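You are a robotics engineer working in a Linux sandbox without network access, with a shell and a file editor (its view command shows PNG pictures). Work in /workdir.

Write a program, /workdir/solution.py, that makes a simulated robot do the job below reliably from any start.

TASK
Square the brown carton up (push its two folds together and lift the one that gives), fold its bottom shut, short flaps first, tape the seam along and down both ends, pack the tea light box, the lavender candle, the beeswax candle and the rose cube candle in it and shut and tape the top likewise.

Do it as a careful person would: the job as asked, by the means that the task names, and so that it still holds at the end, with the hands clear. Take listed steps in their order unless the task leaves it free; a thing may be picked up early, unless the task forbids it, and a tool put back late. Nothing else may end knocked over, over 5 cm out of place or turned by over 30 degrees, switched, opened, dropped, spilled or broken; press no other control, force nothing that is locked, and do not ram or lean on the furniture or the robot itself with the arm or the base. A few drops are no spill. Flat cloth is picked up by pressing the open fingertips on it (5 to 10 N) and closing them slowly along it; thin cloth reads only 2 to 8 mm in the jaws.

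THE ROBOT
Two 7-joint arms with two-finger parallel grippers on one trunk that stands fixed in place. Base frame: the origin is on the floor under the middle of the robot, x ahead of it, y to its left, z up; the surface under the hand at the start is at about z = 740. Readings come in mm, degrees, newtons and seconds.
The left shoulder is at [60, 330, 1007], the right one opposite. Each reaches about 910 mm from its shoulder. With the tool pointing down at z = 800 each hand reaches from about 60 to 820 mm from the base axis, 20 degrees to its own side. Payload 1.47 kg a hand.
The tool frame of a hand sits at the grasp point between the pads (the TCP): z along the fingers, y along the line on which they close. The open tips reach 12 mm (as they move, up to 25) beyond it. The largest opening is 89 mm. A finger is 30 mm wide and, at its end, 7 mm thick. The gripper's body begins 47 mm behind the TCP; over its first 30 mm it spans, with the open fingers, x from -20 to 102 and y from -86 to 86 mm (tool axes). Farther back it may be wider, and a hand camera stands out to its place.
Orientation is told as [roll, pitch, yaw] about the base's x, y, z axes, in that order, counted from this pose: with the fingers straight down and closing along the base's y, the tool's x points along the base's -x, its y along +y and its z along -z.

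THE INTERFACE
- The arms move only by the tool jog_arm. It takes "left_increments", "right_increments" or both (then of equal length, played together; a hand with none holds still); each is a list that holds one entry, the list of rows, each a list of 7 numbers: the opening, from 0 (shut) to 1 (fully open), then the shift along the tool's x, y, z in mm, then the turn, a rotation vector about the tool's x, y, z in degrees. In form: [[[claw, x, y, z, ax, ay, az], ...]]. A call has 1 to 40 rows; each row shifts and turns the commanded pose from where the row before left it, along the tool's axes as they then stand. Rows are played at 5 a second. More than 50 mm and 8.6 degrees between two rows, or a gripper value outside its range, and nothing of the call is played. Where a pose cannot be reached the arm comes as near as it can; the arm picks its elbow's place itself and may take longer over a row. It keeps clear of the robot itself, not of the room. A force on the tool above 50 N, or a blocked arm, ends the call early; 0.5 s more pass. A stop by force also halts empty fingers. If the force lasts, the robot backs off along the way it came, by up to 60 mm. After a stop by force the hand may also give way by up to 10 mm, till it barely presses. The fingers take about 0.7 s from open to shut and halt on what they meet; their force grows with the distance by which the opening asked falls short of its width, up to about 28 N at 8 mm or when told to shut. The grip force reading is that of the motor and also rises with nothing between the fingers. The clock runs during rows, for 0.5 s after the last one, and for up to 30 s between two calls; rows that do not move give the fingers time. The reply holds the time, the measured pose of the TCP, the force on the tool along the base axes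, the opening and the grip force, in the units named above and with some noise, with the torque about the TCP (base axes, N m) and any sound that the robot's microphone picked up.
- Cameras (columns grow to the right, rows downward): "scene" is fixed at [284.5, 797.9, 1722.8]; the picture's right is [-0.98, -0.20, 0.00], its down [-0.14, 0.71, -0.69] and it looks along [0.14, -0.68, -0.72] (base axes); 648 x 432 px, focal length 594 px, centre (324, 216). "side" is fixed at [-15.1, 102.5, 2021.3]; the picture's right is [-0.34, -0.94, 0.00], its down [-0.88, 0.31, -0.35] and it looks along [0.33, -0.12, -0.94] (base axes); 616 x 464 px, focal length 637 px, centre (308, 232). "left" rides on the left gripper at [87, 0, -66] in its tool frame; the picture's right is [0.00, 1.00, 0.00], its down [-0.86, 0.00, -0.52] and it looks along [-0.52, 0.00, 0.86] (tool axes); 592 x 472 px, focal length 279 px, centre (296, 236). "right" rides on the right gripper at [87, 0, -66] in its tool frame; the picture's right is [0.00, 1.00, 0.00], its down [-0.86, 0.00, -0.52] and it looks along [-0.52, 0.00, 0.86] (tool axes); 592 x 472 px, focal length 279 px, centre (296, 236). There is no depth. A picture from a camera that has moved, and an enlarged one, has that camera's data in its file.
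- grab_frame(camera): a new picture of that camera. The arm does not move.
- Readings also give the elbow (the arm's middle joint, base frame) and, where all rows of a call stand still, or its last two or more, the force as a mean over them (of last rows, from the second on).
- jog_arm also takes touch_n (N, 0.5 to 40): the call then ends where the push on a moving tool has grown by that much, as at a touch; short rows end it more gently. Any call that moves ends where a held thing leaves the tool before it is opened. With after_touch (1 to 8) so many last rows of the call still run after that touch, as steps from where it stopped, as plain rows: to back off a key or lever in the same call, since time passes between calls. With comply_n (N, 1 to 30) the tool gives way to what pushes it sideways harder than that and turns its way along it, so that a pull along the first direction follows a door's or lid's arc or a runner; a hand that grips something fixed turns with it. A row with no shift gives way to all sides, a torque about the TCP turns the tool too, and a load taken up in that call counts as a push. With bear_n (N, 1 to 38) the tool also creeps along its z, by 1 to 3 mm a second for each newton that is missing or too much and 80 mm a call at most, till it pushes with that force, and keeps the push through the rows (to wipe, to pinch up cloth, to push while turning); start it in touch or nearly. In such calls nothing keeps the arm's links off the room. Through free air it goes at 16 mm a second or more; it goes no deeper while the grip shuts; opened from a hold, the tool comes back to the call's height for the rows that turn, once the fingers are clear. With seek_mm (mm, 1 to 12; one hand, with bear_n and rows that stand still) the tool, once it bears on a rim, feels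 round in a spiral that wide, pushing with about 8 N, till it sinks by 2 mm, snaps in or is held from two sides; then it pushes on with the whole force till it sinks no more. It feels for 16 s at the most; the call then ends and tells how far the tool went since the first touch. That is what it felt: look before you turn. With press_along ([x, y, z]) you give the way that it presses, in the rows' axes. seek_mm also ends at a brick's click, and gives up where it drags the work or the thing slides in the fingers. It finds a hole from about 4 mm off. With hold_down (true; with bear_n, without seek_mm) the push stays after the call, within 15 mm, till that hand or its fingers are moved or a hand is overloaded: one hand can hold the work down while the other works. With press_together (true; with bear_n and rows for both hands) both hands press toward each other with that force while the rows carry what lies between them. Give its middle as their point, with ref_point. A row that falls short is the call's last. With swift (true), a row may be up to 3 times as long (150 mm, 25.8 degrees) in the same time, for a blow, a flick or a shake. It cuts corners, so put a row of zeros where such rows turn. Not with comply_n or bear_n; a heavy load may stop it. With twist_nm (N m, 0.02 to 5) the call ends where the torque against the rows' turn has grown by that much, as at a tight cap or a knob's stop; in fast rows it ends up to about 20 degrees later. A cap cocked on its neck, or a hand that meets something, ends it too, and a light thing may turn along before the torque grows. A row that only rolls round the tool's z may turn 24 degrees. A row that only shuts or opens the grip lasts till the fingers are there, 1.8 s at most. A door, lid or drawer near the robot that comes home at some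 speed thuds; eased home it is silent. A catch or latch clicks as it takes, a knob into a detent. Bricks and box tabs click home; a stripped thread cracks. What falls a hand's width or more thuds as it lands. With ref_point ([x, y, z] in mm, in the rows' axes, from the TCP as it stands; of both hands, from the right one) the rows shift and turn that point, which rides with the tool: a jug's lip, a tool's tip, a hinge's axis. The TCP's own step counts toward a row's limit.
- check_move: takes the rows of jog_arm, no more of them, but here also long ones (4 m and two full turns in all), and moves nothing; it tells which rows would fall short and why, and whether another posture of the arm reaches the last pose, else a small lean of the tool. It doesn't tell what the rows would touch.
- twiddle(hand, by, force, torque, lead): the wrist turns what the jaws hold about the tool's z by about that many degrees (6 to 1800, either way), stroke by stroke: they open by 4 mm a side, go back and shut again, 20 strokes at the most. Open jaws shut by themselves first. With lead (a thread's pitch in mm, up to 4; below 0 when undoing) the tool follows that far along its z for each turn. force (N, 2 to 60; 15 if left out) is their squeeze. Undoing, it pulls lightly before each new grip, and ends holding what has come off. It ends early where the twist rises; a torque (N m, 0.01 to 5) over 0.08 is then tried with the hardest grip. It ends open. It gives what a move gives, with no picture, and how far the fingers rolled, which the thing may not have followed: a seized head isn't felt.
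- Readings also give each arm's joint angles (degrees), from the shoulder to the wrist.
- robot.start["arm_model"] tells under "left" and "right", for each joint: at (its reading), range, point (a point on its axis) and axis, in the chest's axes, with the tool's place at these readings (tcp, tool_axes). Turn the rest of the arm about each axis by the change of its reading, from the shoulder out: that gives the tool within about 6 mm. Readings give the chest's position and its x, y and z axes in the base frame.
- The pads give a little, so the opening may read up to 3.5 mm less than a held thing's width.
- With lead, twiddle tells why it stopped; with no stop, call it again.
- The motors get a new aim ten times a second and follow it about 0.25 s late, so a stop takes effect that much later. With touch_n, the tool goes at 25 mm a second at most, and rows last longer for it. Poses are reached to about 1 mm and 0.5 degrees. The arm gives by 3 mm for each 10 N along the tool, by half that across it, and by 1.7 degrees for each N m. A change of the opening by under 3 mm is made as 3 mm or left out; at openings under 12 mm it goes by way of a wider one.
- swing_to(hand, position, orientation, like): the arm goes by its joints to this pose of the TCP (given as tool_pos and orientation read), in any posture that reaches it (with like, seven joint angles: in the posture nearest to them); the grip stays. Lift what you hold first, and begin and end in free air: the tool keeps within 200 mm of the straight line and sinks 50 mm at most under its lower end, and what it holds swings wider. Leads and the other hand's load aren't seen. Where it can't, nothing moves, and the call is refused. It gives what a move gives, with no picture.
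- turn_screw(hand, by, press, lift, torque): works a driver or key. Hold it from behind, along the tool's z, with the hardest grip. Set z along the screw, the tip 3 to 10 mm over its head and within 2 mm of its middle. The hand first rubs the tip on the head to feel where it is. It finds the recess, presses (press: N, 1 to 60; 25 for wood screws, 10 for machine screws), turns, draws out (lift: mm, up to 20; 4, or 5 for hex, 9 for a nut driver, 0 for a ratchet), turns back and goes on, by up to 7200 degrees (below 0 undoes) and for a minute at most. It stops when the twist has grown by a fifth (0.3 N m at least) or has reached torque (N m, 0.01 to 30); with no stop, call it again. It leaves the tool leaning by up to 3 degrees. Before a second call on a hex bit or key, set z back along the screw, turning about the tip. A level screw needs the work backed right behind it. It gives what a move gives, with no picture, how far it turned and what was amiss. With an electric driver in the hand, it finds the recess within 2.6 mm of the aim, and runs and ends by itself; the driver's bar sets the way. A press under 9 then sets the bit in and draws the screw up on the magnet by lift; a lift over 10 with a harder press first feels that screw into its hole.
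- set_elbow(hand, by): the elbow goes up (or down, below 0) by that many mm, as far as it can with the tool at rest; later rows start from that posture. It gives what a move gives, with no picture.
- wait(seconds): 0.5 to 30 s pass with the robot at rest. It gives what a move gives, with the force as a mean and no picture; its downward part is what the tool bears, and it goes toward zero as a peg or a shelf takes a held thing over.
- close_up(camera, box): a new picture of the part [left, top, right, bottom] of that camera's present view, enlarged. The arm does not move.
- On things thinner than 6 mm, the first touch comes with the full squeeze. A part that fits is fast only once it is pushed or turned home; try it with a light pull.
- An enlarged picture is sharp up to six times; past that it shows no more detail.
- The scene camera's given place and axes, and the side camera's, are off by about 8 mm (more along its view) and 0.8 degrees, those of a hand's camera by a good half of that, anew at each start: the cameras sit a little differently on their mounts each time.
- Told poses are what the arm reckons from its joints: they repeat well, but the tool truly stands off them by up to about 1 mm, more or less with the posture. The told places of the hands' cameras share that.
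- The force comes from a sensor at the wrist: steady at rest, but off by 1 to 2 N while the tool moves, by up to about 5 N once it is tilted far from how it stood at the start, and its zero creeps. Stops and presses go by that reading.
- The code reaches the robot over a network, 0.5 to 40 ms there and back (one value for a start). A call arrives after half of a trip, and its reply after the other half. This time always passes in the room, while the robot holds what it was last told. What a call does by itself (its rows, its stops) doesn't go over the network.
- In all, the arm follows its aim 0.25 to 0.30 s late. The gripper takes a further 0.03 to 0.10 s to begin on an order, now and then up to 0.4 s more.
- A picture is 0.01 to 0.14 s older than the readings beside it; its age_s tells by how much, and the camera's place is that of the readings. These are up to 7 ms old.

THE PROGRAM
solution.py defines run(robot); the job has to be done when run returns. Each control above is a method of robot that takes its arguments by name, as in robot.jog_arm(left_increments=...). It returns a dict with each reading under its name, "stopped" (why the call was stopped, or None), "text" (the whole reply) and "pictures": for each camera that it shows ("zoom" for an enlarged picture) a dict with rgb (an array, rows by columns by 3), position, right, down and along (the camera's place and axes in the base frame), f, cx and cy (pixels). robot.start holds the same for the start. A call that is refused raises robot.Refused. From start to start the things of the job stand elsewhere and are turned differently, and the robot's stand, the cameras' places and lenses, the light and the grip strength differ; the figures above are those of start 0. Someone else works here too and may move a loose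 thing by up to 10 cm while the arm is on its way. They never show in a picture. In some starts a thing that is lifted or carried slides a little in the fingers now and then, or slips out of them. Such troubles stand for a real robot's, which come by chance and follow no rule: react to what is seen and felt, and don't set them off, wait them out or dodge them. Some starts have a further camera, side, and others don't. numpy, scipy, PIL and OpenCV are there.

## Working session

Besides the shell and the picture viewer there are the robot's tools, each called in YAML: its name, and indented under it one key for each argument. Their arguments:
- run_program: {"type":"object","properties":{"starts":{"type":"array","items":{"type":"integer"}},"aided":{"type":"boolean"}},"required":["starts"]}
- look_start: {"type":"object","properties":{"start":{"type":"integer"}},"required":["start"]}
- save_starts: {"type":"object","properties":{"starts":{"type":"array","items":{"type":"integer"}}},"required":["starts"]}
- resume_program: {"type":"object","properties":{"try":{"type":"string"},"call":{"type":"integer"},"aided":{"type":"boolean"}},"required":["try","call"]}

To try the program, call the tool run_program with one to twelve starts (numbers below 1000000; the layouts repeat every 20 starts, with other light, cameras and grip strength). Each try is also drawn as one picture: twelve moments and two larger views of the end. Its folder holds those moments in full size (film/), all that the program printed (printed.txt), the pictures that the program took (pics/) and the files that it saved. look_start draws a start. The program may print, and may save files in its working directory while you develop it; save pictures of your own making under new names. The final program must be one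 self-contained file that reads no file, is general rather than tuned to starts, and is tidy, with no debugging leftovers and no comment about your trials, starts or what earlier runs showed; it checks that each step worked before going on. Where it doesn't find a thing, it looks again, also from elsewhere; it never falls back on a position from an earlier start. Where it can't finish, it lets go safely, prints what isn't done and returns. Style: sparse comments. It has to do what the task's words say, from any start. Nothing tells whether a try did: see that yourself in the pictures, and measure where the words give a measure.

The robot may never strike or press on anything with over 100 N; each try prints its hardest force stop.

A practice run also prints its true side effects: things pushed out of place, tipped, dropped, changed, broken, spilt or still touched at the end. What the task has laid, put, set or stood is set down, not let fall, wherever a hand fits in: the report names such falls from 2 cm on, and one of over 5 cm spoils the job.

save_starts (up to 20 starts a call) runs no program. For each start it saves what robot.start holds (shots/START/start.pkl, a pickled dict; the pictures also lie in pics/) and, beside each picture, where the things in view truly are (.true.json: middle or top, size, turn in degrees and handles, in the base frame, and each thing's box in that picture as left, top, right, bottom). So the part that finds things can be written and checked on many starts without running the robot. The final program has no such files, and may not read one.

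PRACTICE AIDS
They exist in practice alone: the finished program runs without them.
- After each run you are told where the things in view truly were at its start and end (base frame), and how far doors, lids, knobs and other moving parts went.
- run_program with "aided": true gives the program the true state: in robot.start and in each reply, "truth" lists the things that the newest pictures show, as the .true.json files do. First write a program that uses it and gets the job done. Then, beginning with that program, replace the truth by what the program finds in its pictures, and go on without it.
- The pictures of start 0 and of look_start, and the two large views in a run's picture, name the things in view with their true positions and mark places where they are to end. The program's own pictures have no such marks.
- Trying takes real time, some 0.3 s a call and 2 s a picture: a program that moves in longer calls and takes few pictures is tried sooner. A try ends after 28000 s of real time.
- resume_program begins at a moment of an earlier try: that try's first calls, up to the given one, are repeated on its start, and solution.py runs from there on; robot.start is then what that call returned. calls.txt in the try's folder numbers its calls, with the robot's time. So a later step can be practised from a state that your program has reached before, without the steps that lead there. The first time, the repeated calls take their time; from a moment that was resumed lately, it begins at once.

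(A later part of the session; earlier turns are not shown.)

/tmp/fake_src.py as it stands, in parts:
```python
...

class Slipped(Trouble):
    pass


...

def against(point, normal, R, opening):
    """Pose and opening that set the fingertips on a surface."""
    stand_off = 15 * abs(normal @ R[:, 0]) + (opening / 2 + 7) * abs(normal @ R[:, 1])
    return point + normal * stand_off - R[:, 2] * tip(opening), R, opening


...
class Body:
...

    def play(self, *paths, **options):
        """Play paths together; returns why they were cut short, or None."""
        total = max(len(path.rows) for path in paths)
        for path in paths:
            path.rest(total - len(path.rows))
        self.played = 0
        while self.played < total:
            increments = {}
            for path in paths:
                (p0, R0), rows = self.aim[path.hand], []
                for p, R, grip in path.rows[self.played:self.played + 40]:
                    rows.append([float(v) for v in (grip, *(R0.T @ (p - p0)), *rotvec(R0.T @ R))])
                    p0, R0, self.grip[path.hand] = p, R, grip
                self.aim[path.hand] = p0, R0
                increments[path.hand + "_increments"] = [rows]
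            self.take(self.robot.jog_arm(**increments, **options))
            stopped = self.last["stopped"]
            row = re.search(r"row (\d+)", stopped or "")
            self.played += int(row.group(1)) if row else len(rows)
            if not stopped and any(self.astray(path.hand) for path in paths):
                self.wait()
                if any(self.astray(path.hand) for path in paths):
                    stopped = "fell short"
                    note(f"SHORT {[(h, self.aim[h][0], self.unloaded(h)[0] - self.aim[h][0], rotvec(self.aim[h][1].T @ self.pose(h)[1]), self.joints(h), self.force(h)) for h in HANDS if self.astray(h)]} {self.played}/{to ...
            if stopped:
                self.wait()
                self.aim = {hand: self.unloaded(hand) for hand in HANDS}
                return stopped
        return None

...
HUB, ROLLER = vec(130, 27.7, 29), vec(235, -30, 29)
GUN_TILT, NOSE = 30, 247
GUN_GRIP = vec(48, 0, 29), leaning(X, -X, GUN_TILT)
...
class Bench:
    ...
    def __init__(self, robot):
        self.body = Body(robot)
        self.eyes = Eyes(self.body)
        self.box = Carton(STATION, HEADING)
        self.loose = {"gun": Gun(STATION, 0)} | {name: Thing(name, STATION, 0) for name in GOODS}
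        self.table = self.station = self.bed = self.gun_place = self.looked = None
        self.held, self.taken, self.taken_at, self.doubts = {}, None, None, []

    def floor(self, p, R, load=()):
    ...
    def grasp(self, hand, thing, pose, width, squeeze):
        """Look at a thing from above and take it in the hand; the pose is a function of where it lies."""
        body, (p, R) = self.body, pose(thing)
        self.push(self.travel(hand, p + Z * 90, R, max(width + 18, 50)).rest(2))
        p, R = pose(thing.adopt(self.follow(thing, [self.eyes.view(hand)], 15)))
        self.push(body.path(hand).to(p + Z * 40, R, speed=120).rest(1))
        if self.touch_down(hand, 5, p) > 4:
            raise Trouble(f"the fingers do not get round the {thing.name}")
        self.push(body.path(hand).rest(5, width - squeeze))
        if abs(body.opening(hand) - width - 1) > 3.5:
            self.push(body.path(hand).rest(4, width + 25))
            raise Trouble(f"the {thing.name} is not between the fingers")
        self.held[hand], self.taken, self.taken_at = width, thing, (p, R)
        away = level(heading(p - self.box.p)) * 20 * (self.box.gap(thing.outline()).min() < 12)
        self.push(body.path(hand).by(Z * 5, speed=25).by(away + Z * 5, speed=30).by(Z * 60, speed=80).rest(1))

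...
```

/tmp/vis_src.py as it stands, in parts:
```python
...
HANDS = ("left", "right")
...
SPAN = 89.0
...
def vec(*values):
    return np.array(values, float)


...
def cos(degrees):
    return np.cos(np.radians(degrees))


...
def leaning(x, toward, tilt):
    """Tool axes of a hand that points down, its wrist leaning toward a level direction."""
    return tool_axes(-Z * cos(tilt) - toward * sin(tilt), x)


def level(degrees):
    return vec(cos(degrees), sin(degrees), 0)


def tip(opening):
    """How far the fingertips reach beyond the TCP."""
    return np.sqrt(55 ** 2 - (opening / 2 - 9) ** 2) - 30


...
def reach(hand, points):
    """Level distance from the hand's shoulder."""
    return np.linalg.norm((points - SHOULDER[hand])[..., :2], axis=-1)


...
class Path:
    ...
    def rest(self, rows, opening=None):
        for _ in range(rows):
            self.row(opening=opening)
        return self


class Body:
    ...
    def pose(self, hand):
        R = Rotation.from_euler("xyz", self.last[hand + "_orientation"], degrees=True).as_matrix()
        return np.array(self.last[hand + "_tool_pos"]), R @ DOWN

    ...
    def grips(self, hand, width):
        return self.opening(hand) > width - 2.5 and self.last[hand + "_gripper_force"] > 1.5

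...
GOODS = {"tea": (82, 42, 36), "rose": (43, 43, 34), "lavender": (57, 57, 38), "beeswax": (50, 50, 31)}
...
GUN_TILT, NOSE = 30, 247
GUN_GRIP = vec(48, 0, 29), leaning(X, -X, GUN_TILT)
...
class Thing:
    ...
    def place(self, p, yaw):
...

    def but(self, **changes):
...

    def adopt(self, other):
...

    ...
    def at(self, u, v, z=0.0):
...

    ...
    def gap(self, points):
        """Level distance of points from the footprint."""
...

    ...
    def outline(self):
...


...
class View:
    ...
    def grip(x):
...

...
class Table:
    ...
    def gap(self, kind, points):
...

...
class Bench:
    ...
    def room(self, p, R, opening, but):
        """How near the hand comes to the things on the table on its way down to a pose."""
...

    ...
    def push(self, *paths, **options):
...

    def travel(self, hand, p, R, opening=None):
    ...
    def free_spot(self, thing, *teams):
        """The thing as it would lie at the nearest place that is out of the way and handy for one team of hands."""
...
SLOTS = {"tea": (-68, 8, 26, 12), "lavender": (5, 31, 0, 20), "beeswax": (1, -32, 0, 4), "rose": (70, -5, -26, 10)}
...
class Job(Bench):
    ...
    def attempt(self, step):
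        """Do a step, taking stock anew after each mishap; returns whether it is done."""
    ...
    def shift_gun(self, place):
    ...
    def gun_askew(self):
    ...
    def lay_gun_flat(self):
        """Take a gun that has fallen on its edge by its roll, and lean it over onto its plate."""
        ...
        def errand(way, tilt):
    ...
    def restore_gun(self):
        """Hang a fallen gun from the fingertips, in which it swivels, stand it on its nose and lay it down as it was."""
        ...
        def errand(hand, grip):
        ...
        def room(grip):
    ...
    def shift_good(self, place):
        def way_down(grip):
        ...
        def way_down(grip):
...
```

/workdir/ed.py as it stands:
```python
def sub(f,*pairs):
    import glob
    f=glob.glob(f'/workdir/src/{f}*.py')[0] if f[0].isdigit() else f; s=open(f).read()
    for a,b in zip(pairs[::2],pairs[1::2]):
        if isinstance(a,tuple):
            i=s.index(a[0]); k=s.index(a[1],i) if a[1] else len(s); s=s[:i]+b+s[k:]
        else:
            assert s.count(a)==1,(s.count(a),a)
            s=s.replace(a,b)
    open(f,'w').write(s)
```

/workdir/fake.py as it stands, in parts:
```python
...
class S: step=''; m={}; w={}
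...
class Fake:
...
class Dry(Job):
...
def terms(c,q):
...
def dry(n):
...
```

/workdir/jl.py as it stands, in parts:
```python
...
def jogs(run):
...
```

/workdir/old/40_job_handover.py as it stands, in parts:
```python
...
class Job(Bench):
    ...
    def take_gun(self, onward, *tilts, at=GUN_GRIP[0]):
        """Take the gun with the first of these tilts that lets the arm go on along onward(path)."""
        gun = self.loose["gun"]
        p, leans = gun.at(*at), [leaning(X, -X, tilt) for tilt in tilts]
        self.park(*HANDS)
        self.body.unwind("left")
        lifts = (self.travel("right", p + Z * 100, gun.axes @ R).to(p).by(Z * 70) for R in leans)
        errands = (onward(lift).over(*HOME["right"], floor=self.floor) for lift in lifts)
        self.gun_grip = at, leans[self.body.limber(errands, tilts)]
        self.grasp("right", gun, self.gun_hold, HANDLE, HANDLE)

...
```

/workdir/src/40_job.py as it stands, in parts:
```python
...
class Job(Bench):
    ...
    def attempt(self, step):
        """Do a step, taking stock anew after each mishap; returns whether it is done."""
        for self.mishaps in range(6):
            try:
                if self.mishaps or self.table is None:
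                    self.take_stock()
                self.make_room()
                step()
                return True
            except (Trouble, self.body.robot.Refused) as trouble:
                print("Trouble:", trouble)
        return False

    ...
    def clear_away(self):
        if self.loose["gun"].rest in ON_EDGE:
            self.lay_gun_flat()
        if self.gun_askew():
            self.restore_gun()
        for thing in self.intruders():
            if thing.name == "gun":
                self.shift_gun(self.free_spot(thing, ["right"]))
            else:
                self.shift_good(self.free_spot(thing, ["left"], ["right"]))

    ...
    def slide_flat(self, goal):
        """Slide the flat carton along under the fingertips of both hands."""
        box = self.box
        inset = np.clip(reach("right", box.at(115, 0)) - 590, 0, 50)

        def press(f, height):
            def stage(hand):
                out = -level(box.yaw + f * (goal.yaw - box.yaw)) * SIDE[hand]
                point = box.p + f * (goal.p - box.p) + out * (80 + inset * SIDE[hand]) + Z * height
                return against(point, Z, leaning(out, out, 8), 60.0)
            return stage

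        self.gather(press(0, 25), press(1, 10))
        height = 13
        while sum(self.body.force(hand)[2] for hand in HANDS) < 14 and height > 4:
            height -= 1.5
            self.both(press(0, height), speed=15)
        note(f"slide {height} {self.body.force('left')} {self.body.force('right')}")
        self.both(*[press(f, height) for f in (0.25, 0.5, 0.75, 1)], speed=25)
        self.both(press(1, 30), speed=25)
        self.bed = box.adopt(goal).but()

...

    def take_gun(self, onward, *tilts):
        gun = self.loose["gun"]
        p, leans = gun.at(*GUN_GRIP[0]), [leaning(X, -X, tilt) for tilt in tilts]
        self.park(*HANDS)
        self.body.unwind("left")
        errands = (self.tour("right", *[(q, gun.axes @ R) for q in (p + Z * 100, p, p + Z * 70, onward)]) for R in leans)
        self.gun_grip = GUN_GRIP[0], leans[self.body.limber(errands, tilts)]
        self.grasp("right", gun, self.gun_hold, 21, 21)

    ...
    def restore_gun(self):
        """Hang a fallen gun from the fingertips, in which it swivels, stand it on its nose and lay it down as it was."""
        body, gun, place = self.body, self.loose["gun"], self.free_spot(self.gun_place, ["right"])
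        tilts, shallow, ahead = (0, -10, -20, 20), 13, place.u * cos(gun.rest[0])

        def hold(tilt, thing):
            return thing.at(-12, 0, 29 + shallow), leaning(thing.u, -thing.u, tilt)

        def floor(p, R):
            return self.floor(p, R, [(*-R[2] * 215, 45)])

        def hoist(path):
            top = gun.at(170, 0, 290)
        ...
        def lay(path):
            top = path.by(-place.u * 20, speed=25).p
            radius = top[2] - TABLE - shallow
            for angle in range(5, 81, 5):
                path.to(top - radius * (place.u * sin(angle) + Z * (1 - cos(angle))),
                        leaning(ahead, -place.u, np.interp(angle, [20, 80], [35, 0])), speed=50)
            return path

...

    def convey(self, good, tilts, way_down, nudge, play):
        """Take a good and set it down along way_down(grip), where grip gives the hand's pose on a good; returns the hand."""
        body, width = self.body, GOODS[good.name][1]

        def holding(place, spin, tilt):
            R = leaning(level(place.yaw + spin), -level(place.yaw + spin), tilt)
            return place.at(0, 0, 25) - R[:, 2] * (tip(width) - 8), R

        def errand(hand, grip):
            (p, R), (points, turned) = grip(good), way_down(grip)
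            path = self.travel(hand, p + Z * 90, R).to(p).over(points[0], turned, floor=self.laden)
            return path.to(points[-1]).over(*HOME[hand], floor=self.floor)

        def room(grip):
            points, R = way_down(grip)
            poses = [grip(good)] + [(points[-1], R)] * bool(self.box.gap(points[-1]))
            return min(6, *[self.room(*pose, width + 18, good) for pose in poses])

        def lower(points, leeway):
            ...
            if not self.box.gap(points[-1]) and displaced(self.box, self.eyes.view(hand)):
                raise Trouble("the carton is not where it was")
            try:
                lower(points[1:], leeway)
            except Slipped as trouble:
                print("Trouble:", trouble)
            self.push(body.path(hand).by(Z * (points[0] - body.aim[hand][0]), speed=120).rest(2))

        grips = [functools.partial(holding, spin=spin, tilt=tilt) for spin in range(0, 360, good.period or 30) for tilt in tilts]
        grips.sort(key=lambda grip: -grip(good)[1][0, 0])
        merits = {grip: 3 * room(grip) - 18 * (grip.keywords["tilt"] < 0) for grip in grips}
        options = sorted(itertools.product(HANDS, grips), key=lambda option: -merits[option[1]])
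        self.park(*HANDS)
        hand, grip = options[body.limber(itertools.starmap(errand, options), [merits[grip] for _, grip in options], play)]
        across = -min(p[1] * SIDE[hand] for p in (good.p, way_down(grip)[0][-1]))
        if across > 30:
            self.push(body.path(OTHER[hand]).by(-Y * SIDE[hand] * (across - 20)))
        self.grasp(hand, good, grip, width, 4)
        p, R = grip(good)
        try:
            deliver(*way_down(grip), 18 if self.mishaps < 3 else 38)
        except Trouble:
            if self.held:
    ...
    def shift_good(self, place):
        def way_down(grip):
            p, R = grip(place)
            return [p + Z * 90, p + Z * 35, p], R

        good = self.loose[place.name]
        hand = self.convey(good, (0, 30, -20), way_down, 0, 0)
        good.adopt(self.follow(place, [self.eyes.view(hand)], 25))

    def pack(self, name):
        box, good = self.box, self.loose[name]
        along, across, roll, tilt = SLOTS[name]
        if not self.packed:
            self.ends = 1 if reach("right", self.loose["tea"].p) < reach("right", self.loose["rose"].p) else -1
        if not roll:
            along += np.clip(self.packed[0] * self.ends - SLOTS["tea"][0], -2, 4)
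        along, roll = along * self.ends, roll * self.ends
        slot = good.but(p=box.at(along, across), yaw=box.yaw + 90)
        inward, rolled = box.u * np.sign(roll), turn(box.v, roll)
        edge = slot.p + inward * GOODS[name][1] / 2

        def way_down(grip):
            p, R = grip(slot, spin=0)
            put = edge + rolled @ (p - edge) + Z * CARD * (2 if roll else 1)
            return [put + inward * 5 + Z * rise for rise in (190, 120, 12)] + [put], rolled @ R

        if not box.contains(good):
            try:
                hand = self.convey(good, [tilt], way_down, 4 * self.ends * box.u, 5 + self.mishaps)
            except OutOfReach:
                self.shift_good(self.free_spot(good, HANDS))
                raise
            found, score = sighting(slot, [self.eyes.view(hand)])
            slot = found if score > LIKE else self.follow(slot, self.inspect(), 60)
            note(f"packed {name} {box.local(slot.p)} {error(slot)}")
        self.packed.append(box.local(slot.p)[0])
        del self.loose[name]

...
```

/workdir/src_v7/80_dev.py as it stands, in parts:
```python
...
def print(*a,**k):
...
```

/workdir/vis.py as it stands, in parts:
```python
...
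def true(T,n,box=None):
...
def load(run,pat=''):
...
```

View /workdir/v/m.png

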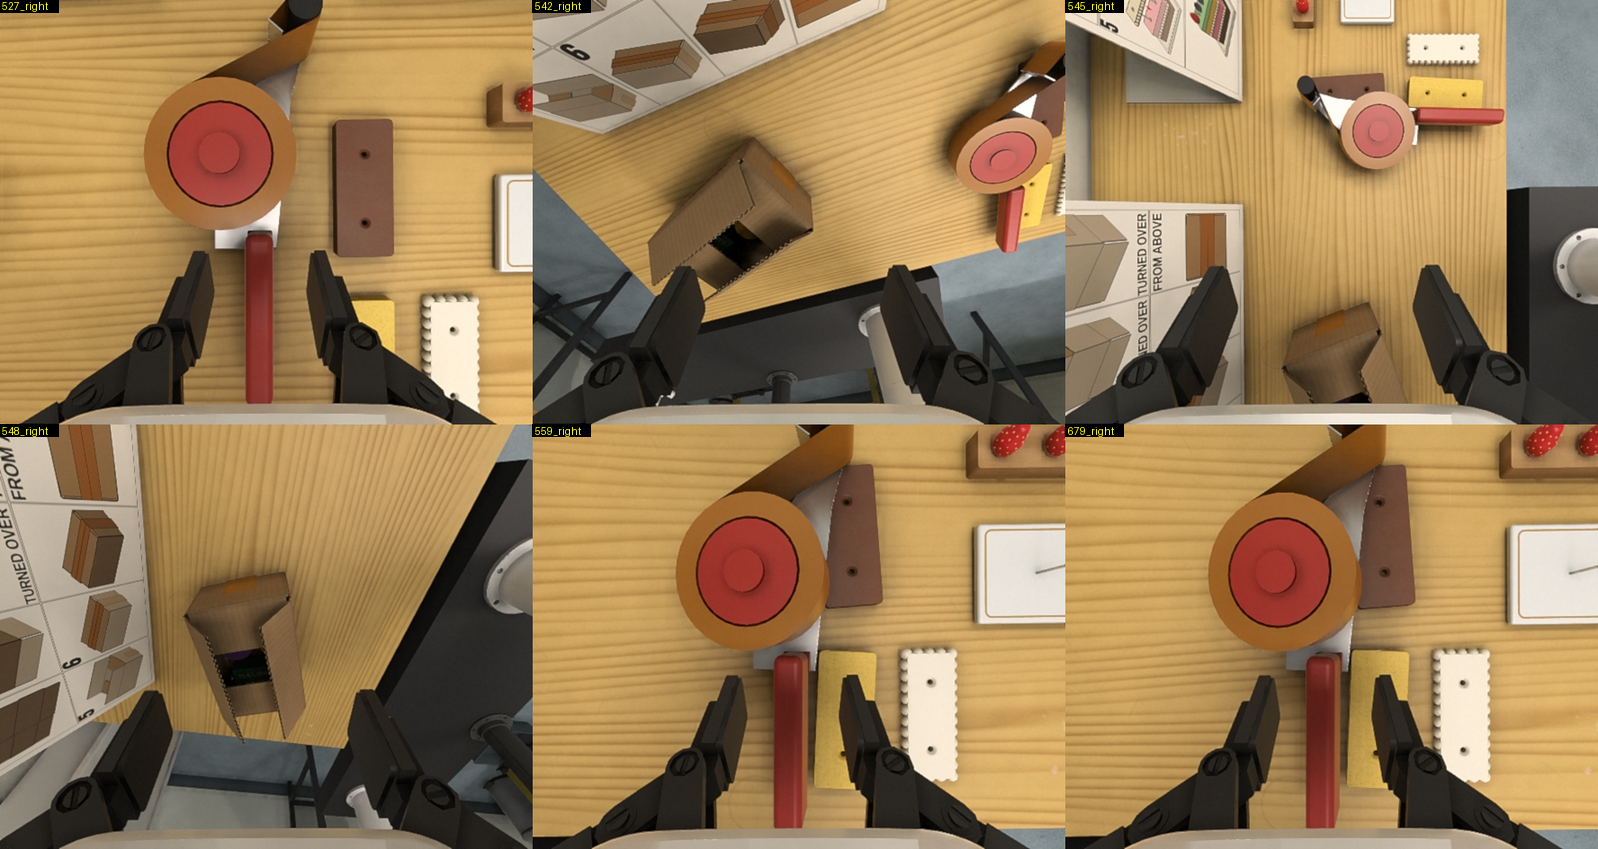

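```bash
cd /workdir; grep -h "JUMP" runs/*/log.txt | grep -v "JUMP carton" | cut -c1-150 | sort -u -k3 | head -50; cat src/25_eyes.py | sed -n '/^class Table/,$p'
```

```text
 977 !!JUMP beeswax 15 [458.0, -140.0, 776.0]->[458.0, -140.0, 761.0] yaw 152.0->154.0 fresh=True call 520 dist [22, 403, 77, 403] ['pack', 'convey', 
 751 !!JUMP beeswax 16 [462.0, -132.0, 777.0]->[462.0, -132.0, 761.0] yaw 65.0->65.0 fresh=True call 382 dist [21, 322, 76, 321] ['pack', 'convey', 'd
1395 !!JUMP beeswax 32 [456.0, -131.0, 761.0]->[443.0, -102.0, 761.0] yaw -24.0->-32.0 fresh=True call 246 dist [534, 334, 339, 338] ['survey', 'scan'
 730 !!JUMP beeswax 60 [642.0, 255.0, 757.0]->[595.0, 217.0, 758.0] yaw -75.0->-75.0 fresh=True call 368 dist [112, 740, 62, 740] ['attempt', 'pack', 
 821 !!JUMP beeswax 74 [630.0, -451.0, 757.0]->[643.0, -378.0, 757.0] yaw -69.0->-68.0 fresh=True call 419 dist [843, 112, 842, 62] ['attempt', 'pack'
 497 !!JUMP gun 112 [568.0, 15.0, 955.0]->[564.0, 19.0, 843.0] yaw -41.0->-13.0 fresh=True call 257 dist [337, 47, 338, 72] ['<module>', 'run', 'give_
1395 !!JUMP gun 159 [537.0, -311.0, 946.0]->[469.0, -247.0, 817.0] yaw 1.0->27.0 fresh=True call 246 dist [650, 108, 352, 107] ['survey', 'scan', 'pus
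1388 !!JUMP gun 198 [642.0, -425.0, 1071.0]->[537.0, -312.0, 947.0] yaw -2.0->1.0 fresh=True call 242 dist [775, 109, 775, 201] ['attempt', 'take_stoc
1376 !!JUMP gun 20 [555.0, -319.0, 1017.0]->[546.0, -303.0, 1025.0] yaw 109.0->100.0 fresh=True call 234 dist [655, 103, 654, 103] ['<module>', 'run',
  67 !!JUMP gun 33 [535.0, -479.0, 802.0]->[540.0, -480.0, 769.0] yaw -1.0->-1.0 fresh=True call 39 dist [843, 58, 842, 77] ['<module>', 'run', 'give_
1034 !!JUMP gun 38 [521.0, -444.0, 800.0]->[526.0, -423.0, 769.0] yaw -2.0->3.0 fresh=True call 35 dist [808, 65, 808, 114] ['clear_away', 'lay_gun_fl
1278 !!JUMP gun 39 [520.0, -444.0, 802.0]->[520.0, -423.0, 769.0] yaw -2.0->-2.0 fresh=True call 174 dist [808, 66, 808, 113] ['lay_gun_flat', 'releas
1155 !!JUMP gun 39 [523.0, -446.0, 800.0]->[517.0, -423.0, 769.0] yaw -1.0->2.0 fresh=True call 104 dist [811, 68, 811, 117] ['lay_gun_flat', 'release
1029 !!JUMP gun 40 [522.0, -444.0, 801.0]->[526.0, -421.0, 769.0] yaw -2.0->-1.0 fresh=True call 34 dist [808, 65, 808, 113] ['lay_gun_flat', 'release
1379 !!JUMP gun 54 [546.0, -303.0, 1025.0]->[596.0, -316.0, 1039.0] yaw 100.0->58.0 fresh=True call 236 dist [637, 104, 637, 122] ['<module>', 'run', 
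1382 !!JUMP gun 57 [596.0, -315.0, 1040.0]->[629.0, -356.0, 1062.0] yaw 58.0->31.0 fresh=True call 238 dist [657, 109, 657, 132] ['<module>', 'run', '
1371 !!JUMP gun 67 [552.0, -310.0, 951.0]->[555.0, -319.0, 1017.0] yaw 109.0->109.0 fresh=True call 232 dist [265, 104, 265, 170] ['lift_off', 'roll',
1384 !!JUMP gun 70 [629.0, -356.0, 1062.0]->[642.0, -424.0, 1070.0] yaw 31.0->-2.0 fresh=True call 240 dist [705, 109, 705, 130] ['<module>', 'run', '
1365 !!JUMP gun 72 [549.0, -306.0, 879.0]->[552.0, -310.0, 951.0] yaw 113.0->109.0 fresh=True call 228 dist [252, 104, 252, 176] ['lift_off', 'roll', 
 860 !!JUMP lavender 14 [497.0, -123.0, 778.0]->[496.0, -123.0, 764.0] yaw -107.0->-107.0 fresh=True call 446 dist [18, 402, 73, 402] ['pack', 'convey
 605 !!JUMP lavender 16 [454.0, 107.0, 760.0]->[455.0, 123.0, 760.0] yaw -94.0->-97.0 fresh=True call 303 dist [411, 514, 411, 126] ['shift_good', 'co
1395 !!JUMP lavender 24 [518.0, -117.0, 765.0]->[507.0, -96.0, 766.0] yaw 160.0->155.0 fresh=True call 246 dist [522, 342, 319, 332] ['survey', 'scan'
 846 !!JUMP lavender 57 [333.0, 183.0, 760.0]->[311.0, 130.0, 760.0] yaw -100.0->-99.0 fresh=True call 439 dist [108, 665, 58, 665] ['attempt', 'pack'
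1395 !!JUMP rose 26 [502.0, -185.0, 765.0]->[488.0, -163.0, 765.0] yaw -162.0->-166.0 fresh=True call 246 dist [580, 303, 356, 304] ['survey', 'scan',
1048 !!JUMP rose 29 [528.0, -176.0, 793.0]->[529.0, -182.0, 765.0] yaw 110.0->113.0 fresh=True call 555 dist [26, 393, 78, 393] ['pack', 'convey', 'de
 497 !!JUMP rose 38 [663.0, 43.0, 758.0]->[701.0, 38.0, 758.0] yaw -107.0->-64.0 fresh=True call 257 dist [440, 240, 440, 280] ['<module>', 'run', 'gi
 715 !!JUMP tea 12 [450.0, -98.0, 773.0]->[447.0, -89.0, 765.0] yaw -160.0->-160.0 fresh=True call 362 dist [524, 21, 524, 75] ['pack', 'convey', 'del
 793 !!JUMP tea 12 [451.0, -47.0, 773.0]->[448.0, -38.0, 765.0] yaw 19.0->19.0 fresh=True call 415 dist [22, 411, 75, 411] ['pack', 'convey', 'deliver
 698 !!JUMP tea 12 [473.0, -69.0, 773.0]->[470.0, -60.0, 765.0] yaw -161.0->-160.0 fresh=True call 368 dist [569, 22, 569, 75] ['pack', 'convey', 'del
 739 !!JUMP tea 12 [502.0, -168.0, 773.0]->[505.0, -177.0, 765.0] yaw 20.0->19.0 fresh=True call 376 dist [22, 395, 75, 395] ['pack', 'convey', 'deliv
 733 !!JUMP tea 13 [453.0, -67.0, 773.0]->[450.0, -57.0, 765.0] yaw 20.0->20.0 fresh=True call 380 dist [591, 22, 591, 75] ['pack', 'convey', 'deliver
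 776 !!JUMP tea 13 [453.0, -69.0, 773.0]->[449.0, -59.0, 765.0] yaw 20.0->20.0 fresh=True call 407 dist [559, 21, 559, 75] ['pack', 'convey', 'deliver
 681 !!JUMP tea 13 [453.0, -99.0, 773.0]->[450.0, -89.0, 765.0] yaw -161.0->-161.0 fresh=True call 344 dist [589, 21, 589, 75] ['pack', 'convey', 'del
 995 !!JUMP tea 13 [469.0, -58.0, 765.0]->[481.0, -52.0, 765.0] yaw -160.0->-164.0 fresh=True call 502 dist [107, 307, 133, 307] ['attempt', 'tape', '
 697 !!JUMP tea 13 [471.0, -68.0, 773.0]->[467.0, -59.0, 765.0] yaw -160.0->-160.0 fresh=True call 353 dist [616, 22, 616, 75] ['pack', 'convey', 'del
 730 !!JUMP tea 13 [473.0, -69.0, 773.0]->[469.0, -59.0, 765.0] yaw -160.0->-160.0 fresh=True call 373 dist [499, 22, 499, 75] ['pack', 'convey', 'del
 635 !!JUMP tea 13 [479.0, -66.0, 773.0]->[475.0, -56.0, 765.0] yaw 20.0->20.0 fresh=True call 319 dist [649, 21, 649, 74] ['pack', 'convey', 'deliver
 807 !!JUMP tea 13 [492.0, -155.0, 773.0]->[496.0, -165.0, 765.0] yaw 20.0->20.0 fresh=True call 417 dist [21, 397, 74, 397] ['pack', 'convey', 'deliv
 805 !!JUMP tea 13 [494.0, -228.0, 773.0]->[497.0, -238.0, 766.0] yaw -160.0->-160.0 fresh=True call 426 dist [22, 396, 75, 396] ['pack', 'convey', 'd
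 678 !!JUMP tea 13 [512.0, -179.0, 773.0]->[516.0, -189.0, 765.0] yaw -160.0->-160.0 fresh=True call 343 dist [22, 397, 75, 397] ['pack', 'convey', 'd
 683 !!JUMP tea 14 [473.0, -69.0, 773.0]->[469.0, -58.0, 765.0] yaw 20.0->20.0 fresh=True call 341 dist [570, 22, 570, 75] ['pack', 'convey', 'deliver
1395 !!JUMP tea 26 [472.0, -55.0, 765.0]->[466.0, -30.0, 765.0] yaw -162.0->-166.0 fresh=True call 246 dist [467, 381, 303, 372] ['survey', 'scan', 'p
  53 !!JUMP tea 31 [458.0, 128.0, 758.0]->[489.0, 128.0, 758.0] yaw -99.0->-98.0 fresh=True call 25 dist [88, 533, 88, 533] ['clear_away', 'shift_good
  52 !!JUMP tea 64 [394.0, 127.0, 758.0]->[458.0, 128.0, 758.0] yaw -94.0->-99.0 fresh=True call 24 dist [110, 537, 60, 537] ['shift_good', 'convey', 
class Table:
    """Distances, for each cell, to the table's edge, to other people's things and to the tall ones among them."""

    def __init__(self, views, things):
        votes, seen = plan_view(views, "wood", 0)
        free = ndimage.binary_opening((votes > 0.9) & (votes > 0.3 * seen), np.ones((3, 3)))
        own = np.min([thing.gap(GRID) for thing in things], 0) < 20
        labels = ndimage.label(free | own)[0]
        cells = np.argwhere(free & (labels == np.bincount(labels[free]).argmax()))[:, ::-1].astype(np.int32)
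        top = cv2.fillConvexPoly(np.zeros(free.shape, np.uint8), cv2.convexHull(cells), 1) > 0
        for view in views:
            above = GRID + (view.eye - GRID) * 42 / (view.eye[2] - TABLE)
            seen -= view.sample(view.clear, GRID) * (np.min([thing.distance(above) for thing in things], 0) < 12)
        clutter = ndimage.binary_opening(top & ~free & ~own & (seen > 0.9), np.ones((4, 4)))
        tall = np.maximum.accumulate(ndimage.binary_opening(top & ~free & ~own, np.ones((12, 30))) & (GRID[..., 0] > 500), 0)
        self.maps = {"edge": self.distances(~top), "clutter": self.distances(clutter), "tall": self.distances(tall)}

    @staticmethod
    def distances(mask):
        mask[-1] = True
        return CELL * (ndimage.distance_transform_edt(~mask) - ndimage.distance_transform_edt(mask))

    def gap(self, kind, points):
        cells = np.clip(np.rint((points - GRID[0, 0])[..., :2] / CELL).astype(int), 0, np.array(GRID.shape[:2]) - 1)
        return self.maps[kind][cells[..., 0], cells[..., 1]]

    def height(self, points, radii):
        """How high balls may meet other people's things; a tall one is a board that leans back."""
        return np.clip(2.2 * (radii - self.gap("tall", points)), 60, 275)


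class Eyes:
    def __init__(self, body):
        self.body = body
        self.mount = {hand: np.zeros(6) for hand in HANDS}
        self.wood = {hand: np.zeros(2) for hand in HANDS}

    def view(self, hand, reply=None):
        body = self.body
        picture = (reply or body.robot.grab_frame(camera=hand))["pictures"][hand]
        balls = zip(*[hand_balls(*body.pose(h), body.opening(h)) for h in HANDS])
        view = View(hand, picture, [np.concatenate(part) for part in balls])
        view.correct(self.mount[hand], self.wood[hand])
        return view

    def calibrate(self, views):
        self.wood = {hand: wood_tone([view for view in views if view.hand == hand]) for hand in HANDS}
        for view in views:
            view.wood = self.wood[view.hand]
        self.mount = camera_mounts(views)
        for view in views:
            view.correct(self.mount[view.hand], view.wood)
```

```bash
cd /workdir && cat > hem.py <<'E'
"""Monte Carlo: room for a grasp after someone has moved the good"""
import sys
A=sys.argv[1:]; sys.argv=['x']
exec(open('fake.py').read()); V=False
def note(*a): pass
rng=np.random.default_rng(0); OUT=[]
Fake.watch=lambda s:None
_convey=Dry.convey
def convey(s,good,tilts,*a):
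    p0=good.p.copy(); n=0
    for _ in range(400):
        if n>=25: break
        good.place(p0+level(rng.uniform(0,360))*rng.uniform(50,100),good.yaw); o=good.outline()
        base=s.box.but(top=(0,)*4) if s.box.pitch==-270 else s.box
        if min([t.gap(o).min() for t in (base,*s.loose.values()) if t is not good]+[s.table.gap(k,o).min() for k in('edge','clutter','tall')])<10: continue
        n+=1
        def best(tilts,extra,spins=None,w=GOODS[good.name][1]):
            r=[]
            for spin in spins or range(0,360,good.period or 30):
                for t in tilts:
                    R=leaning(level(good.yaw+spin),-level(good.yaw+spin),t); r.append(s.room(good.at(0,0,25)-R[:,2]*(tip(w)-8),R,min(89,w+extra),good))
            return max(r)
        row=[best(tilts,18),best(tilts,9),best((0,30,-20),9)]
        row.append(max(row[-1],best((0,30,-20),9,(90,270),82)) if good.name=='tea' else row[-1])
        OUT.append((S.n,S.step,good.name,good.p.copy(),row))
    good.place(p0,good.yaw)
    return _convey(s,good,tilts,*a)
Dry.convey=convey
_p=print; print=lambda *a,**k:None
for S.n in eval(A[0]): dry(S.n)
pickle.dump(OUT,open(A[1],'wb'))
E
export OMP_NUM_THREADS=1; nproc; (timeout 560 python3 hem.py "range(0,20,2)" /tmp/h0.pkl & timeout 560 python3 hem.py "range(1,20,2)" /tmp/h1.pkl; wait); python3 - <<'E'
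import pickle,numpy as np
O=sum((pickle.load(open(f'/tmp/h{k}.pkl','rb')) for k in (0,1)),[])
for n in ('tea','rose','lavender','beeswax'):
  for pk in (0,1):
    R=np.array([o[4] for o in O if o[2]==n and o[1].startswith('pack')==pk])
    if len(R): print(n,pk,len(R),(R<-1).mean(0).round(3),(R<-5).mean(0).round(3))
E
```

```text
1Traceback (most recent call last):
  File "/workdir/hem.py", line 30, in <module>
    for S.n in eval(A[0]): dry(S.n)
                           ~~~^^^^^
  File "<string>", line 122, in dry
KeyError: 'arms'
Traceback (most recent call last):
  File "<stdin>", line 2, in <module>
  File "<stdin>", line 2, in <genexpr>
FileNotFoundError: [Errno 2] No such file or directory: '/tmp/h0.pkl'
```

```bash
cd /workdir && sed -i "s/^Fake.watch=lambda s:None/Fake.watch=lambda s:None; S.w['arms']=0/" hem.py && export OMP_NUM_THREADS=1; (timeout 560 python3 hem.py "range(0,20,2)" /tmp/h0.pkl; ls /tmp/h?.pkl); python3 - <<'E'
import pickle,numpy as np
O=sum((pickle.load(open(f'/tmp/h{k}.pkl','rb')) for k in (0,1)),[])
for n in ('tea','rose','lavender','beeswax'):
  for pk in (0,1):
    R=np.array([o[4] for o in O if o[2]==n and o[1].startswith('pack')==pk])
    if len(R): print(n,pk,len(R),(R<-1).mean(0).round(3),(R<-5).mean(0).round(3))
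E
```

```text
/tmp/h0.pkl
/tmp/h1.pkl
tea 0 300 [0.047 0.023 0.023 0.   ] [0.027 0.013 0.013 0.   ]
tea 1 500 [0.264 0.234 0.108 0.016] [0.184 0.172 0.068 0.002]
rose 0 250 [0. 0. 0. 0.] [0. 0. 0. 0.]
rose 1 500 [0.096 0.088 0.022 0.022] [0.048 0.044 0.01  0.01 ]
lavender 0 200 [0. 0. 0. 0.] [0. 0. 0. 0.]
lavender 1 500 [0.036 0.038 0.01  0.01 ] [0.024 0.02  0.006 0.006]
beeswax 0 150 [0. 0. 0. 0.] [0. 0. 0. 0.]
beeswax 1 600 [0.127 0.125 0.023 0.023] [0.063 0.062 0.008 0.008]
```

```bash
cd /workdir; cat > t.py <<'E'
import sys
sys.argv=['x']
exec(open('fake.py').read())
r=Fake(3)
for run,a,b in (('076_start4003',186,208),('075_start4003',118,140)):
  with open(f'runs/{run}/jogs.pkl','rb') as f:
    while True:
        try: c,name,k,rep,st=pickle.load(f)
        except EOFError: break
        if a<rep['time']<b and name=='jog_arm':
            print(c,rep['time'],len(list(k.values())[0][0]),*[(vec(*rep[h+'_tool_pos']),vec(*rep[h+'_joint angles']),terms(r.c[h],vec(*rep[h+'_joint angles']))) for h in HANDS])
print(r.c['right'].low,r.c['right'].high)
E
python3 t.py | sed 's/array//g;s/  */ /g;s/\.,/,/g'
```

```text
25 188.5 22 (([506, -46, 960.]), ([22, 23, 15, 90, 10, 68, 87.]), ('sing', 44)) (([ 306, -322, 960.]), ([-75, -81, 40, 156, 54, 104, 68.]), ('near', 19))
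28 191.5 8 (([ 457, -116, 842.]), ([ 34, 32, 14, 96, 1, 51, 100.]), ('sing', 49)) (([ 358, -251, 842.]), ([-67, -88, 72, 157, 81, 97, 82.]), ('elbow', 13))
29 194.7 13 (([ 458, -116, 788.]), ([ 34, 37, 15, 98, -1, 45, 101.]), ('sing', 50)) (([ 359, -251, 788.]), ([-65, -88, 84, 159, 92, 92, 82.]), ('elbow', 11))
31 198.0 7 (([ 455, -116, 774.]), ([ 34, 38, 14, 98, -2, 43, 101.]), ('sing', 51)) (([ 358, -251, 774.]), ([-64, -80, 87, 159, 91, 82, 82.]), ('near', 12))
32 199.2 3 (([ 455, -116, 772.]), ([ 34, 38, 14, 98, -2, 43, 101.]), ('sing', 51)) (([ 358, -251, 774.]), ([-65, -80, 87, 159, 91, 82, 81.]), ('near', 12))
33 200.3 3 (([ 455, -116, 772.]), ([ 34, 38, 15, 99, -1, 42, 100.]), ('sing', 51)) (([ 358, -251, 774.]), ([-65, -80, 87, 159, 91, 82, 81.]), ('near', 13))
34 201.5 3 (([ 455, -116, 772.]), ([ 34, 38, 14, 99, -1, 42, 100.]), ('sing', 51)) (([ 358, -251, 774.]), ([-65, -80, 87, 159, 91, 82, 81.]), ('near', 13))
35 204.1 10 (([ 435, -107, 772.]), ([ 37, 33, 11, 107, 2, 36, 116.]), ('sing', 56)) (([ 377, -262, 773.]), ([-74, -78, 87, 154, 89, 84, 62.]), ('elbow', 23))
36 205.1 7 (([ 433, -106, 784.]), ([ 37, 32, 12, 108, 2, 37, 115.]), ('sing', 56)) (([ 377, -262, 784.]), ([-73, -78, 85, 154, 87, 85, 62.]), ('elbow', 24))
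38 207.7 5 (([ 433, -107, 793.]), ([ 37, 31, 12, 107, 2, 38, 116.]), ('sing', 56)) (([ 377, -263, 793.]), ([-72, -78, 83, 154, 86, 85, 62.]), ('elbow', 24))
60 120.5 22 (([504, -46, 961.]), ([19, 23, 19, 91, 8, 67, 88.]), ('sing', 44)) (([ 306, -323, 960.]), ([-76, -80, 40, 156, 54, 104, 68.]), ('near', 19))
63 123.5 8 (([ 455, -116, 843.]), ([ 32, 32, 17, 97, -2, 51, 102.]), ('sing', 49)) (([ 359, -252, 842.]), ([-67, -88, 72, 157, 81, 96, 81.]), ('elbow', 14))
64 126.7 13 (([ 455, -116, 788.]), ([ 32, 37, 16, 99, -3, 44, 102.]), ('sing', 51)) (([ 359, -251, 788.]), ([-65, -88, 84, 159, 92, 91, 81.]), ('elbow', 11))
66 129.7 7 (([ 455, -116, 774.]), ([ 32, 38, 16, 98, -2, 43, 102.]), ('sing', 51)) (([ 359, -251, 774.]), ([-65, -88, 87, 159, 95, 90, 81.]), ('elbow', 10))
67 130.9 3 (([ 456, -117, 773.]), ([ 33, 39, 16, 98, -3, 43, 102.]), ('sing', 51)) (([ 359, -251, 774.]), ([-65, -88, 87, 159, 94, 90, 82.]), ('elbow', 10))
68 132.1 3 (([ 456, -117, 773.]), ([ 33, 39, 16, 98, -3, 43, 102.]), ('sing', 51)) (([ 360, -251, 774.]), ([-65, -88, 87, 159, 94, 90, 82.]), ('elbow', 10))
69 133.2 3 (([ 456, -117, 772.]), ([ 33, 39, 16, 98, -3, 43, 102.]), ('sing', 51)) (([ 360, -251, 773.]), ([-65, -88, 87, 159, 94, 90, 82.]), ('elbow', 10))
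70 136.6 14 (([434, -68, 772.]), ([ 32, 29, 13, 114, 2, 34, 112.]), ('sing', 58)) (([ 378, -224, 773.]), ([-68, -88, 87, 153, 94, 92, 69.]), ('elbow', 10))
71 137.7 7 (([433, -67, 785.]), ([ 32, 28, 14, 114, 2, 35, 112.]), ('sing', 58)) (([ 378, -223, 785.]), ([-68, -88, 85, 153, 92, 93, 69.]), ('elbow', 11))
[-175. -116. -175. 25. -175. -95. -175.] [175. 118. 175. 181. 175. 178. 175.]
```

```bash
cd /workdir && cat > t.py <<'E'
from ed import sub
sub('10','''class Slipped(Trouble):''','''class HemmedIn(Trouble):
    pass


class Slipped(Trouble):''')
sub('30','''        self.held, self.taken, self.taken_at, self.doubts = {}, None, None, []
''','''        self.held, self.taken, self.taken_at, self.doubts, self.bars = {}, None, None, [], []
''',
'''    def play(self, *paths, **options):
        stopped = self.body.play''','''    def barred(self, p, R):
        """Whether the fingers have just come down on something at about this pose."""
        return any(np.linalg.norm(p - q) < 10 and abs(R[:, 1] @ axes[:, 1]) > cos(20) for q, axes in self.bars)

    def play(self, *paths, **options):
        stopped = self.body.play''',
'''        body, (p, R) = self.body, pose(thing)
        self.push(self.travel(hand, p + Z * 90, R, max(width + 18, 50)).rest(2))''','''        body = self.body
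        p, R = planned = pose(thing)
        self.push(self.travel(hand, p + Z * 90, R, gape(width)).rest(2))''',
'''        if self.touch_down(hand, 5, p) > 4:
''','''        if self.touch_down(hand, 5, p) > 4:
            self.bars.append(planned)
''',
'''        self.held[hand], self.taken, self.taken_at = width, thing, (p, R)
''','''        self.held[hand], self.taken, self.taken_at, self.bars = width, thing, (p, R), []
''')
sub('10','''def against(point''','''def gape(width):
    """The opening with which the fingers come down round a thing."""
    return float(np.clip(width + 18, 50, SPAN))


def against(point''')
sub('40','for self.mishaps in range(6):','for self.mishaps in range(8):',
'''        if self.loose["gun"].rest in ON_EDGE:
            self.lay_gun_flat()
        if self.gun_askew():
            self.restore_gun()
''','''        if self.loose["gun"].rest in ON_EDGE:
            self.lay_gun_flat()
        if self.gun_askew() or self.gun_barred(SHALLOW):
            self.restore_gun()
        if self.gun_barred(0):
            self.shift_gun(self.free_spot(self.gun_place, ["right"]))
''',
'''        inset = np.clip(reach("right", box.at(115, 0)) - 590, 0, 50)
''','''        inset = min(range(0, 51, 10), key=lambda inset: max(abs(reach("right", box.at(115 - inset, 0)) - 455), 135))
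''',
'''    def take_gun(self, onward, *tilts):
        gun = self.loose["gun"]
        p, leans = gun.at(*GUN_GRIP[0]), [leaning(X, -X, tilt) for tilt in tilts]
''','''    def gun_barred(self, rise):
        gun = self.loose["gun"]
        return self.barred(gun.at(*GUN_GRIP[0]) + Z * rise, gun.axes)

    def take_gun(self, onward, *tilts):
        gun, at = self.loose["gun"], GUN_GRIP[0] + Z * SHALLOW * self.gun_barred(0)
        p, leans = gun.at(*at), [leaning(X, -X, tilt) for tilt in tilts]
''',
'self.gun_grip = GUN_GRIP[0], leans[','self.gun_grip = at, leans[',
'''        tilts, shallow, ahead = (0, -10, -20, 20), 13, place.u * cos(gun.rest[0])
''','''        tilts, ahead = (0, -10, -20, 20), place.u * cos(gun.rest[0])
''','29 + shallow','29 + SHALLOW','TABLE - shallow','TABLE - SHALLOW',
('    def convey(self','        def errand(hand, grip):'),'''    def convey(self, good, angles, way_down, nudge=0, play=0, space=-np.inf):
        """Take a good and set it down along way_down(grip), where grip gives the hand's pose on a good; returns the hand."""
        body, (length, breadth, _) = self.body, GOODS[good.name]

        def holding(place, spin, tilt, width):
            R = leaning(level(place.yaw + spin), -level(place.yaw + spin), tilt)
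            return place.at(0, 0, 25) - R[:, 2] * (tip(width) - 8), R

''',
'''            return min(6, *[self.room(*pose, width + 18, good) for pose in poses])
''','''            gaps = [self.room(*pose, gape(grip.keywords["width"]), good) for pose in poses]
            return min(6, *gaps) - 15 * self.barred(*poses[0])

        def merit(grip):
            return 3 * room(grip) - 18 * (grip.keywords["tilt"] < 0) - 15 * (grip.keywords["width"] > breadth)
''',
('        grips = [functools.partial(holding','        options = sorted('),'''        grips = [functools.partial(holding, spin=spin, tilt=tilt, width=length if spin % 180 else breadth) for spin, tilt in angles]
        grips.sort(key=lambda grip: -grip(good)[1][0, 0])
        merits = {grip: merit(grip) for grip in grips}
''',
'''        across = -min(p[1]''','''        if room(grip) < space:
            raise HemmedIn(f"the fingers have no room at the {good.name}")
        width = grip.keywords["width"]
        across = -min(p[1]''',
'''        hand = self.convey(good, (0, 30, -20), way_down, 0, 0)
''','''        hand = self.convey(good, itertools.product(range(0, 360, 90 if good.period else 30), (0, 30, -20)), way_down)
''',
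'''            try:
                hand = self.convey(good, [tilt], way_down, 4 * self.ends * box.u, 5 + self.mishaps)
            except OutOfReach:
''','''            angles = [(spin, tilt) for spin in range(0, 360, good.period or 30)]
            try:
                hand = self.convey(good, angles, way_down, 4 * self.ends * box.u, 5 + min(self.mishaps, 4), -1)
            except HemmedIn:
                self.shift_good(self.free_spot(good, ["left"], ["right"]))
                raise
            except OutOfReach:
''')
sub('20','GUN_TILT, NOSE = 30, 247','GUN_TILT, NOSE, SHALLOW = 30, 247, 13')
E
python3 t.py && python3 build.py final && python3 - <<'E'
import json,glob
s=set()
for f in glob.glob('/workdir/shots/*/pics/*.true.json'):
    d=json.load(open(f))
    for t in (d if isinstance(d,list) else d.get('things',[])):
        if t['name']=='tea light box': s.add(tuple(t['size']))
print(s)
E
cat > hem2.py <<'E'
"""dry packing after someone has moved the good next to something"""
import sys
A=sys.argv[1:]; sys.argv=['x']
exec(open('fake.py').read()); V=False
LOG=[]
def note(t,*a):
    if t.startswith('limber') and sys._getframe(2).f_code.co_name=='convey': LOG.append(t.split()[1][0]+t.split()[2]+t.split()[4])
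    if t.startswith('spot'): LOG.append(re.sub(r'\.| +(?=[\]-])','',t[t.index('->'):]))
rng=np.random.default_rng(int(A[1]))
Fake.watch=lambda s:None; S.w['arms']=0
_pack,_td=Dry.pack,Dry.touch_down
def touch_down(s,hand,force,*P,beyond=0.):
    h=_td(s,hand,force,*P,beyond=beyond)
    return 10 if not s.held and s.room(P[-1],s.body.aim[hand][1],s.body.grip[hand]*SPAN,s.target)<-2 else h
def pack(s,name):
    good=s.loose[name]; n=0
    for _ in range(60):
        if n>=int(A[2]): break
        g=good.but(p=good.p+level(rng.uniform(0,360))*rng.uniform(50,100)); o=g.outline()
        if min([t.gap(o).min() for t in (s.box.but(top=(0,)*4),*s.loose.values()) if t is not good]+[s.table.gap(k,o).min() for k in('edge','clutter','tall')])<10: continue
        w=GOODS[name][1]; r=[]
        for spin in range(0,360,g.period or 30):
            R=leaning(level(g.yaw+spin),-level(g.yaw+spin),SLOTS[name][3]); r.append(s.room(g.at(0,0,25)-R[:,2]*(tip(w)-8),R,w+18,good))
        if max(r)>2: continue
        n+=1; j=copy.deepcopy(s); j.loose[name].adopt(g); LOG.clear(); S.r=j.body.robot
        ok=j.attempt(lambda:_pack(j,name))
        _p(S.n,name,g.p[:2],int(max(r)),'ok' if ok else 'FAIL',j.mishaps,' '.join(LOG)[:260] if j.mishaps>1 else '',flush=True)
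    S.r=s.body.robot; LOG.clear()
    try: _pack(s,name)
    except HemmedIn: _p(S.n,'NOMINAL HEMMED',name,LOG); _pack(s,name)
Dry.pack,Dry.touch_down=pack,touch_down
_p=print
def print(*a,**k):
    if a[0]=='Trouble:': LOG.append('T:'+str(a[1]).replace('the ','')[:22]+';')
    if 'TROUBLE' in a[0]: _p(*a)
for S.n in eval(A[0]): dry(S.n)
E
export OMP_NUM_THREADS=1; timeout 570 python3 hem2.py "range(20)" 0 2 > /tmp/hem2.txt 2>&1; grep -c ok /tmp/hem2.txt; grep -v "ok [01] $" /tmp/hem2.txt; tail -1 /tmp/hem2.txt
```

```text
{(82.0, 42.0, 36.0)}
83
0 rose [580.  32.] -1 FAIL 7 -> [570 160] 0 64 l[18]-32 T:fingers do not get rou; -> [570 160] 0 64 l[18]-33 T:fingers do not get rou; -> [570 160] 0 64 l[18]-77 T:fingers do not get rou; -> [570 160] 0 64 l[18]-77 T:fingers do not get rou; -> [570 160] 0 64 l[18]-77 T:fingers do not get 
    TROUBLE turn its bottom up the fingers do not get round the rose
2 beeswax [603. -69.] -22 FAIL 7 -> [510  90] 0 92 l[13]-45 T:fingers do not get rou; -> [510  90] 0 92 r[18]-68 T:fingers do not get rou; -> [510  90] 0 92 r[18]-77 T:fingers do not get rou; -> [510  90] 0 92 r[18]-77 T:fingers do not get rou; -> [510  90] 0 92 r[18]-77 T:fingers do not get 
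    TROUBLE begin the fingers do not get round the gun
5 tea [587.   9.] -3 FAIL 7 -> [ 620-300] 0 155 r[18]-36 T:fingers do not get rou; -> [ 620-300] 0 155 r[18]-49 T:fingers do not get rou; -> [ 620-300] 0 155 r[18]-81 T:fingers do not get rou; -> [ 620-300] 0 155 r[18]-81 T:fingers do not get rou; -> [ 620-300] 0 155 r[18]-81 T:fingers d
5 rose [630. -88.] -1 FAIL 7 -> [ 630-300] 0 106 r[18]-33 T:fingers do not get rou; -> [ 630-300] 0 106 r[18]-78 T:fingers do not get rou; -> [ 630-300] 0 106 r[18]-78 T:fingers do not get rou; -> [ 630-300] 0 106 r[18]-78 T:fingers do not get rou; -> [ 630-300] 0 106 r[18]-78 T:fingers d
7 tea [574.  -7.] -28 FAIL 7 -> [640 110] 0 67 l[18]-37 T:fingers do not get rou; -> [640 110] 0 67 l[17]-61 T:fingers do not get rou; -> [640 110] 0 67 l[18]-82 T:fingers do not get rou; -> [640 110] 0 67 l[18]-82 T:fingers do not get rou; -> [640 110] 0 67 l[18]-82 T:fingers do not get 
16 lavender [381. -69.] -21 FAIL 7 -> [520 140] 0 125 l[18]-31 T:fingers do not get rou; -> [520 140] 0 125 l[18]-46 T:fingers do not get rou; -> [520 140] 0 125 r[18]-53 T:fingers do not get rou; -> [520 140] 0 125 l[18]-53 T:fingers do not get rou; -> [520 140] 0 125 l[18]-76 T:fingers do not
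16 lavender [377. -69.] -19 FAIL 7 -> [520 140] 0 126 l[18]-26 T:fingers do not get rou; -> [520 140] 0 126 l[18]-39 T:fingers do not get rou; -> [520 140] 0 126 r[18]-40 T:fingers do not get rou; -> [520 140] 0 126 l[18]-45 T:fingers do not get rou; -> [520 140] 0 126 l[18]-71 T:fingers do not
16 beeswax [649. -17.] 0 FAIL 7 -> [ 670-260] 0 122 r[12]-13 T:fingers do not get rou; -> [ 670-260] 0 122 r[12]-26 T:fingers do not get rou; -> [ 670-260] 0 122 r[12]-31 T:fingers do not get rou; -> [ 670-260] 0 122 r[12]-46 T:fingers do not get rou; -> [ 670-260] 0 122 r[12]-51 T:fingers d
16 beeswax [630.  13.] -3 FAIL 7 -> [630 160] 0 74 l[18]-14 T:fingers do not get rou; -> [630 160] 0 74 l[5]-21 T:fingers do not get rou; -> [630 160] 0 74 l[18]-41 T:fingers do not get rou; -> [630 160] 0 74 l[18]-45 T:fingers do not get rou; -> [630 160] 0 74 l[18]-59 T:fingers do not get r
16 rose [620.   3.] -11 FAIL 7 -> [620 160] 0 78 l[18]-64 T:fingers do not get rou; -> [620 160] 0 78 l[18]-77 T:fingers do not get rou; -> [620 160] 0 78 l[18]-109 T:fingers do not get rou; -> [620 160] 0 78 l[18]-109 T:fingers do not get rou; -> [620 160] 0 78 l[18]-109 T:fingers do not g
19 rose [549.  34.] -4 ok 0 
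```

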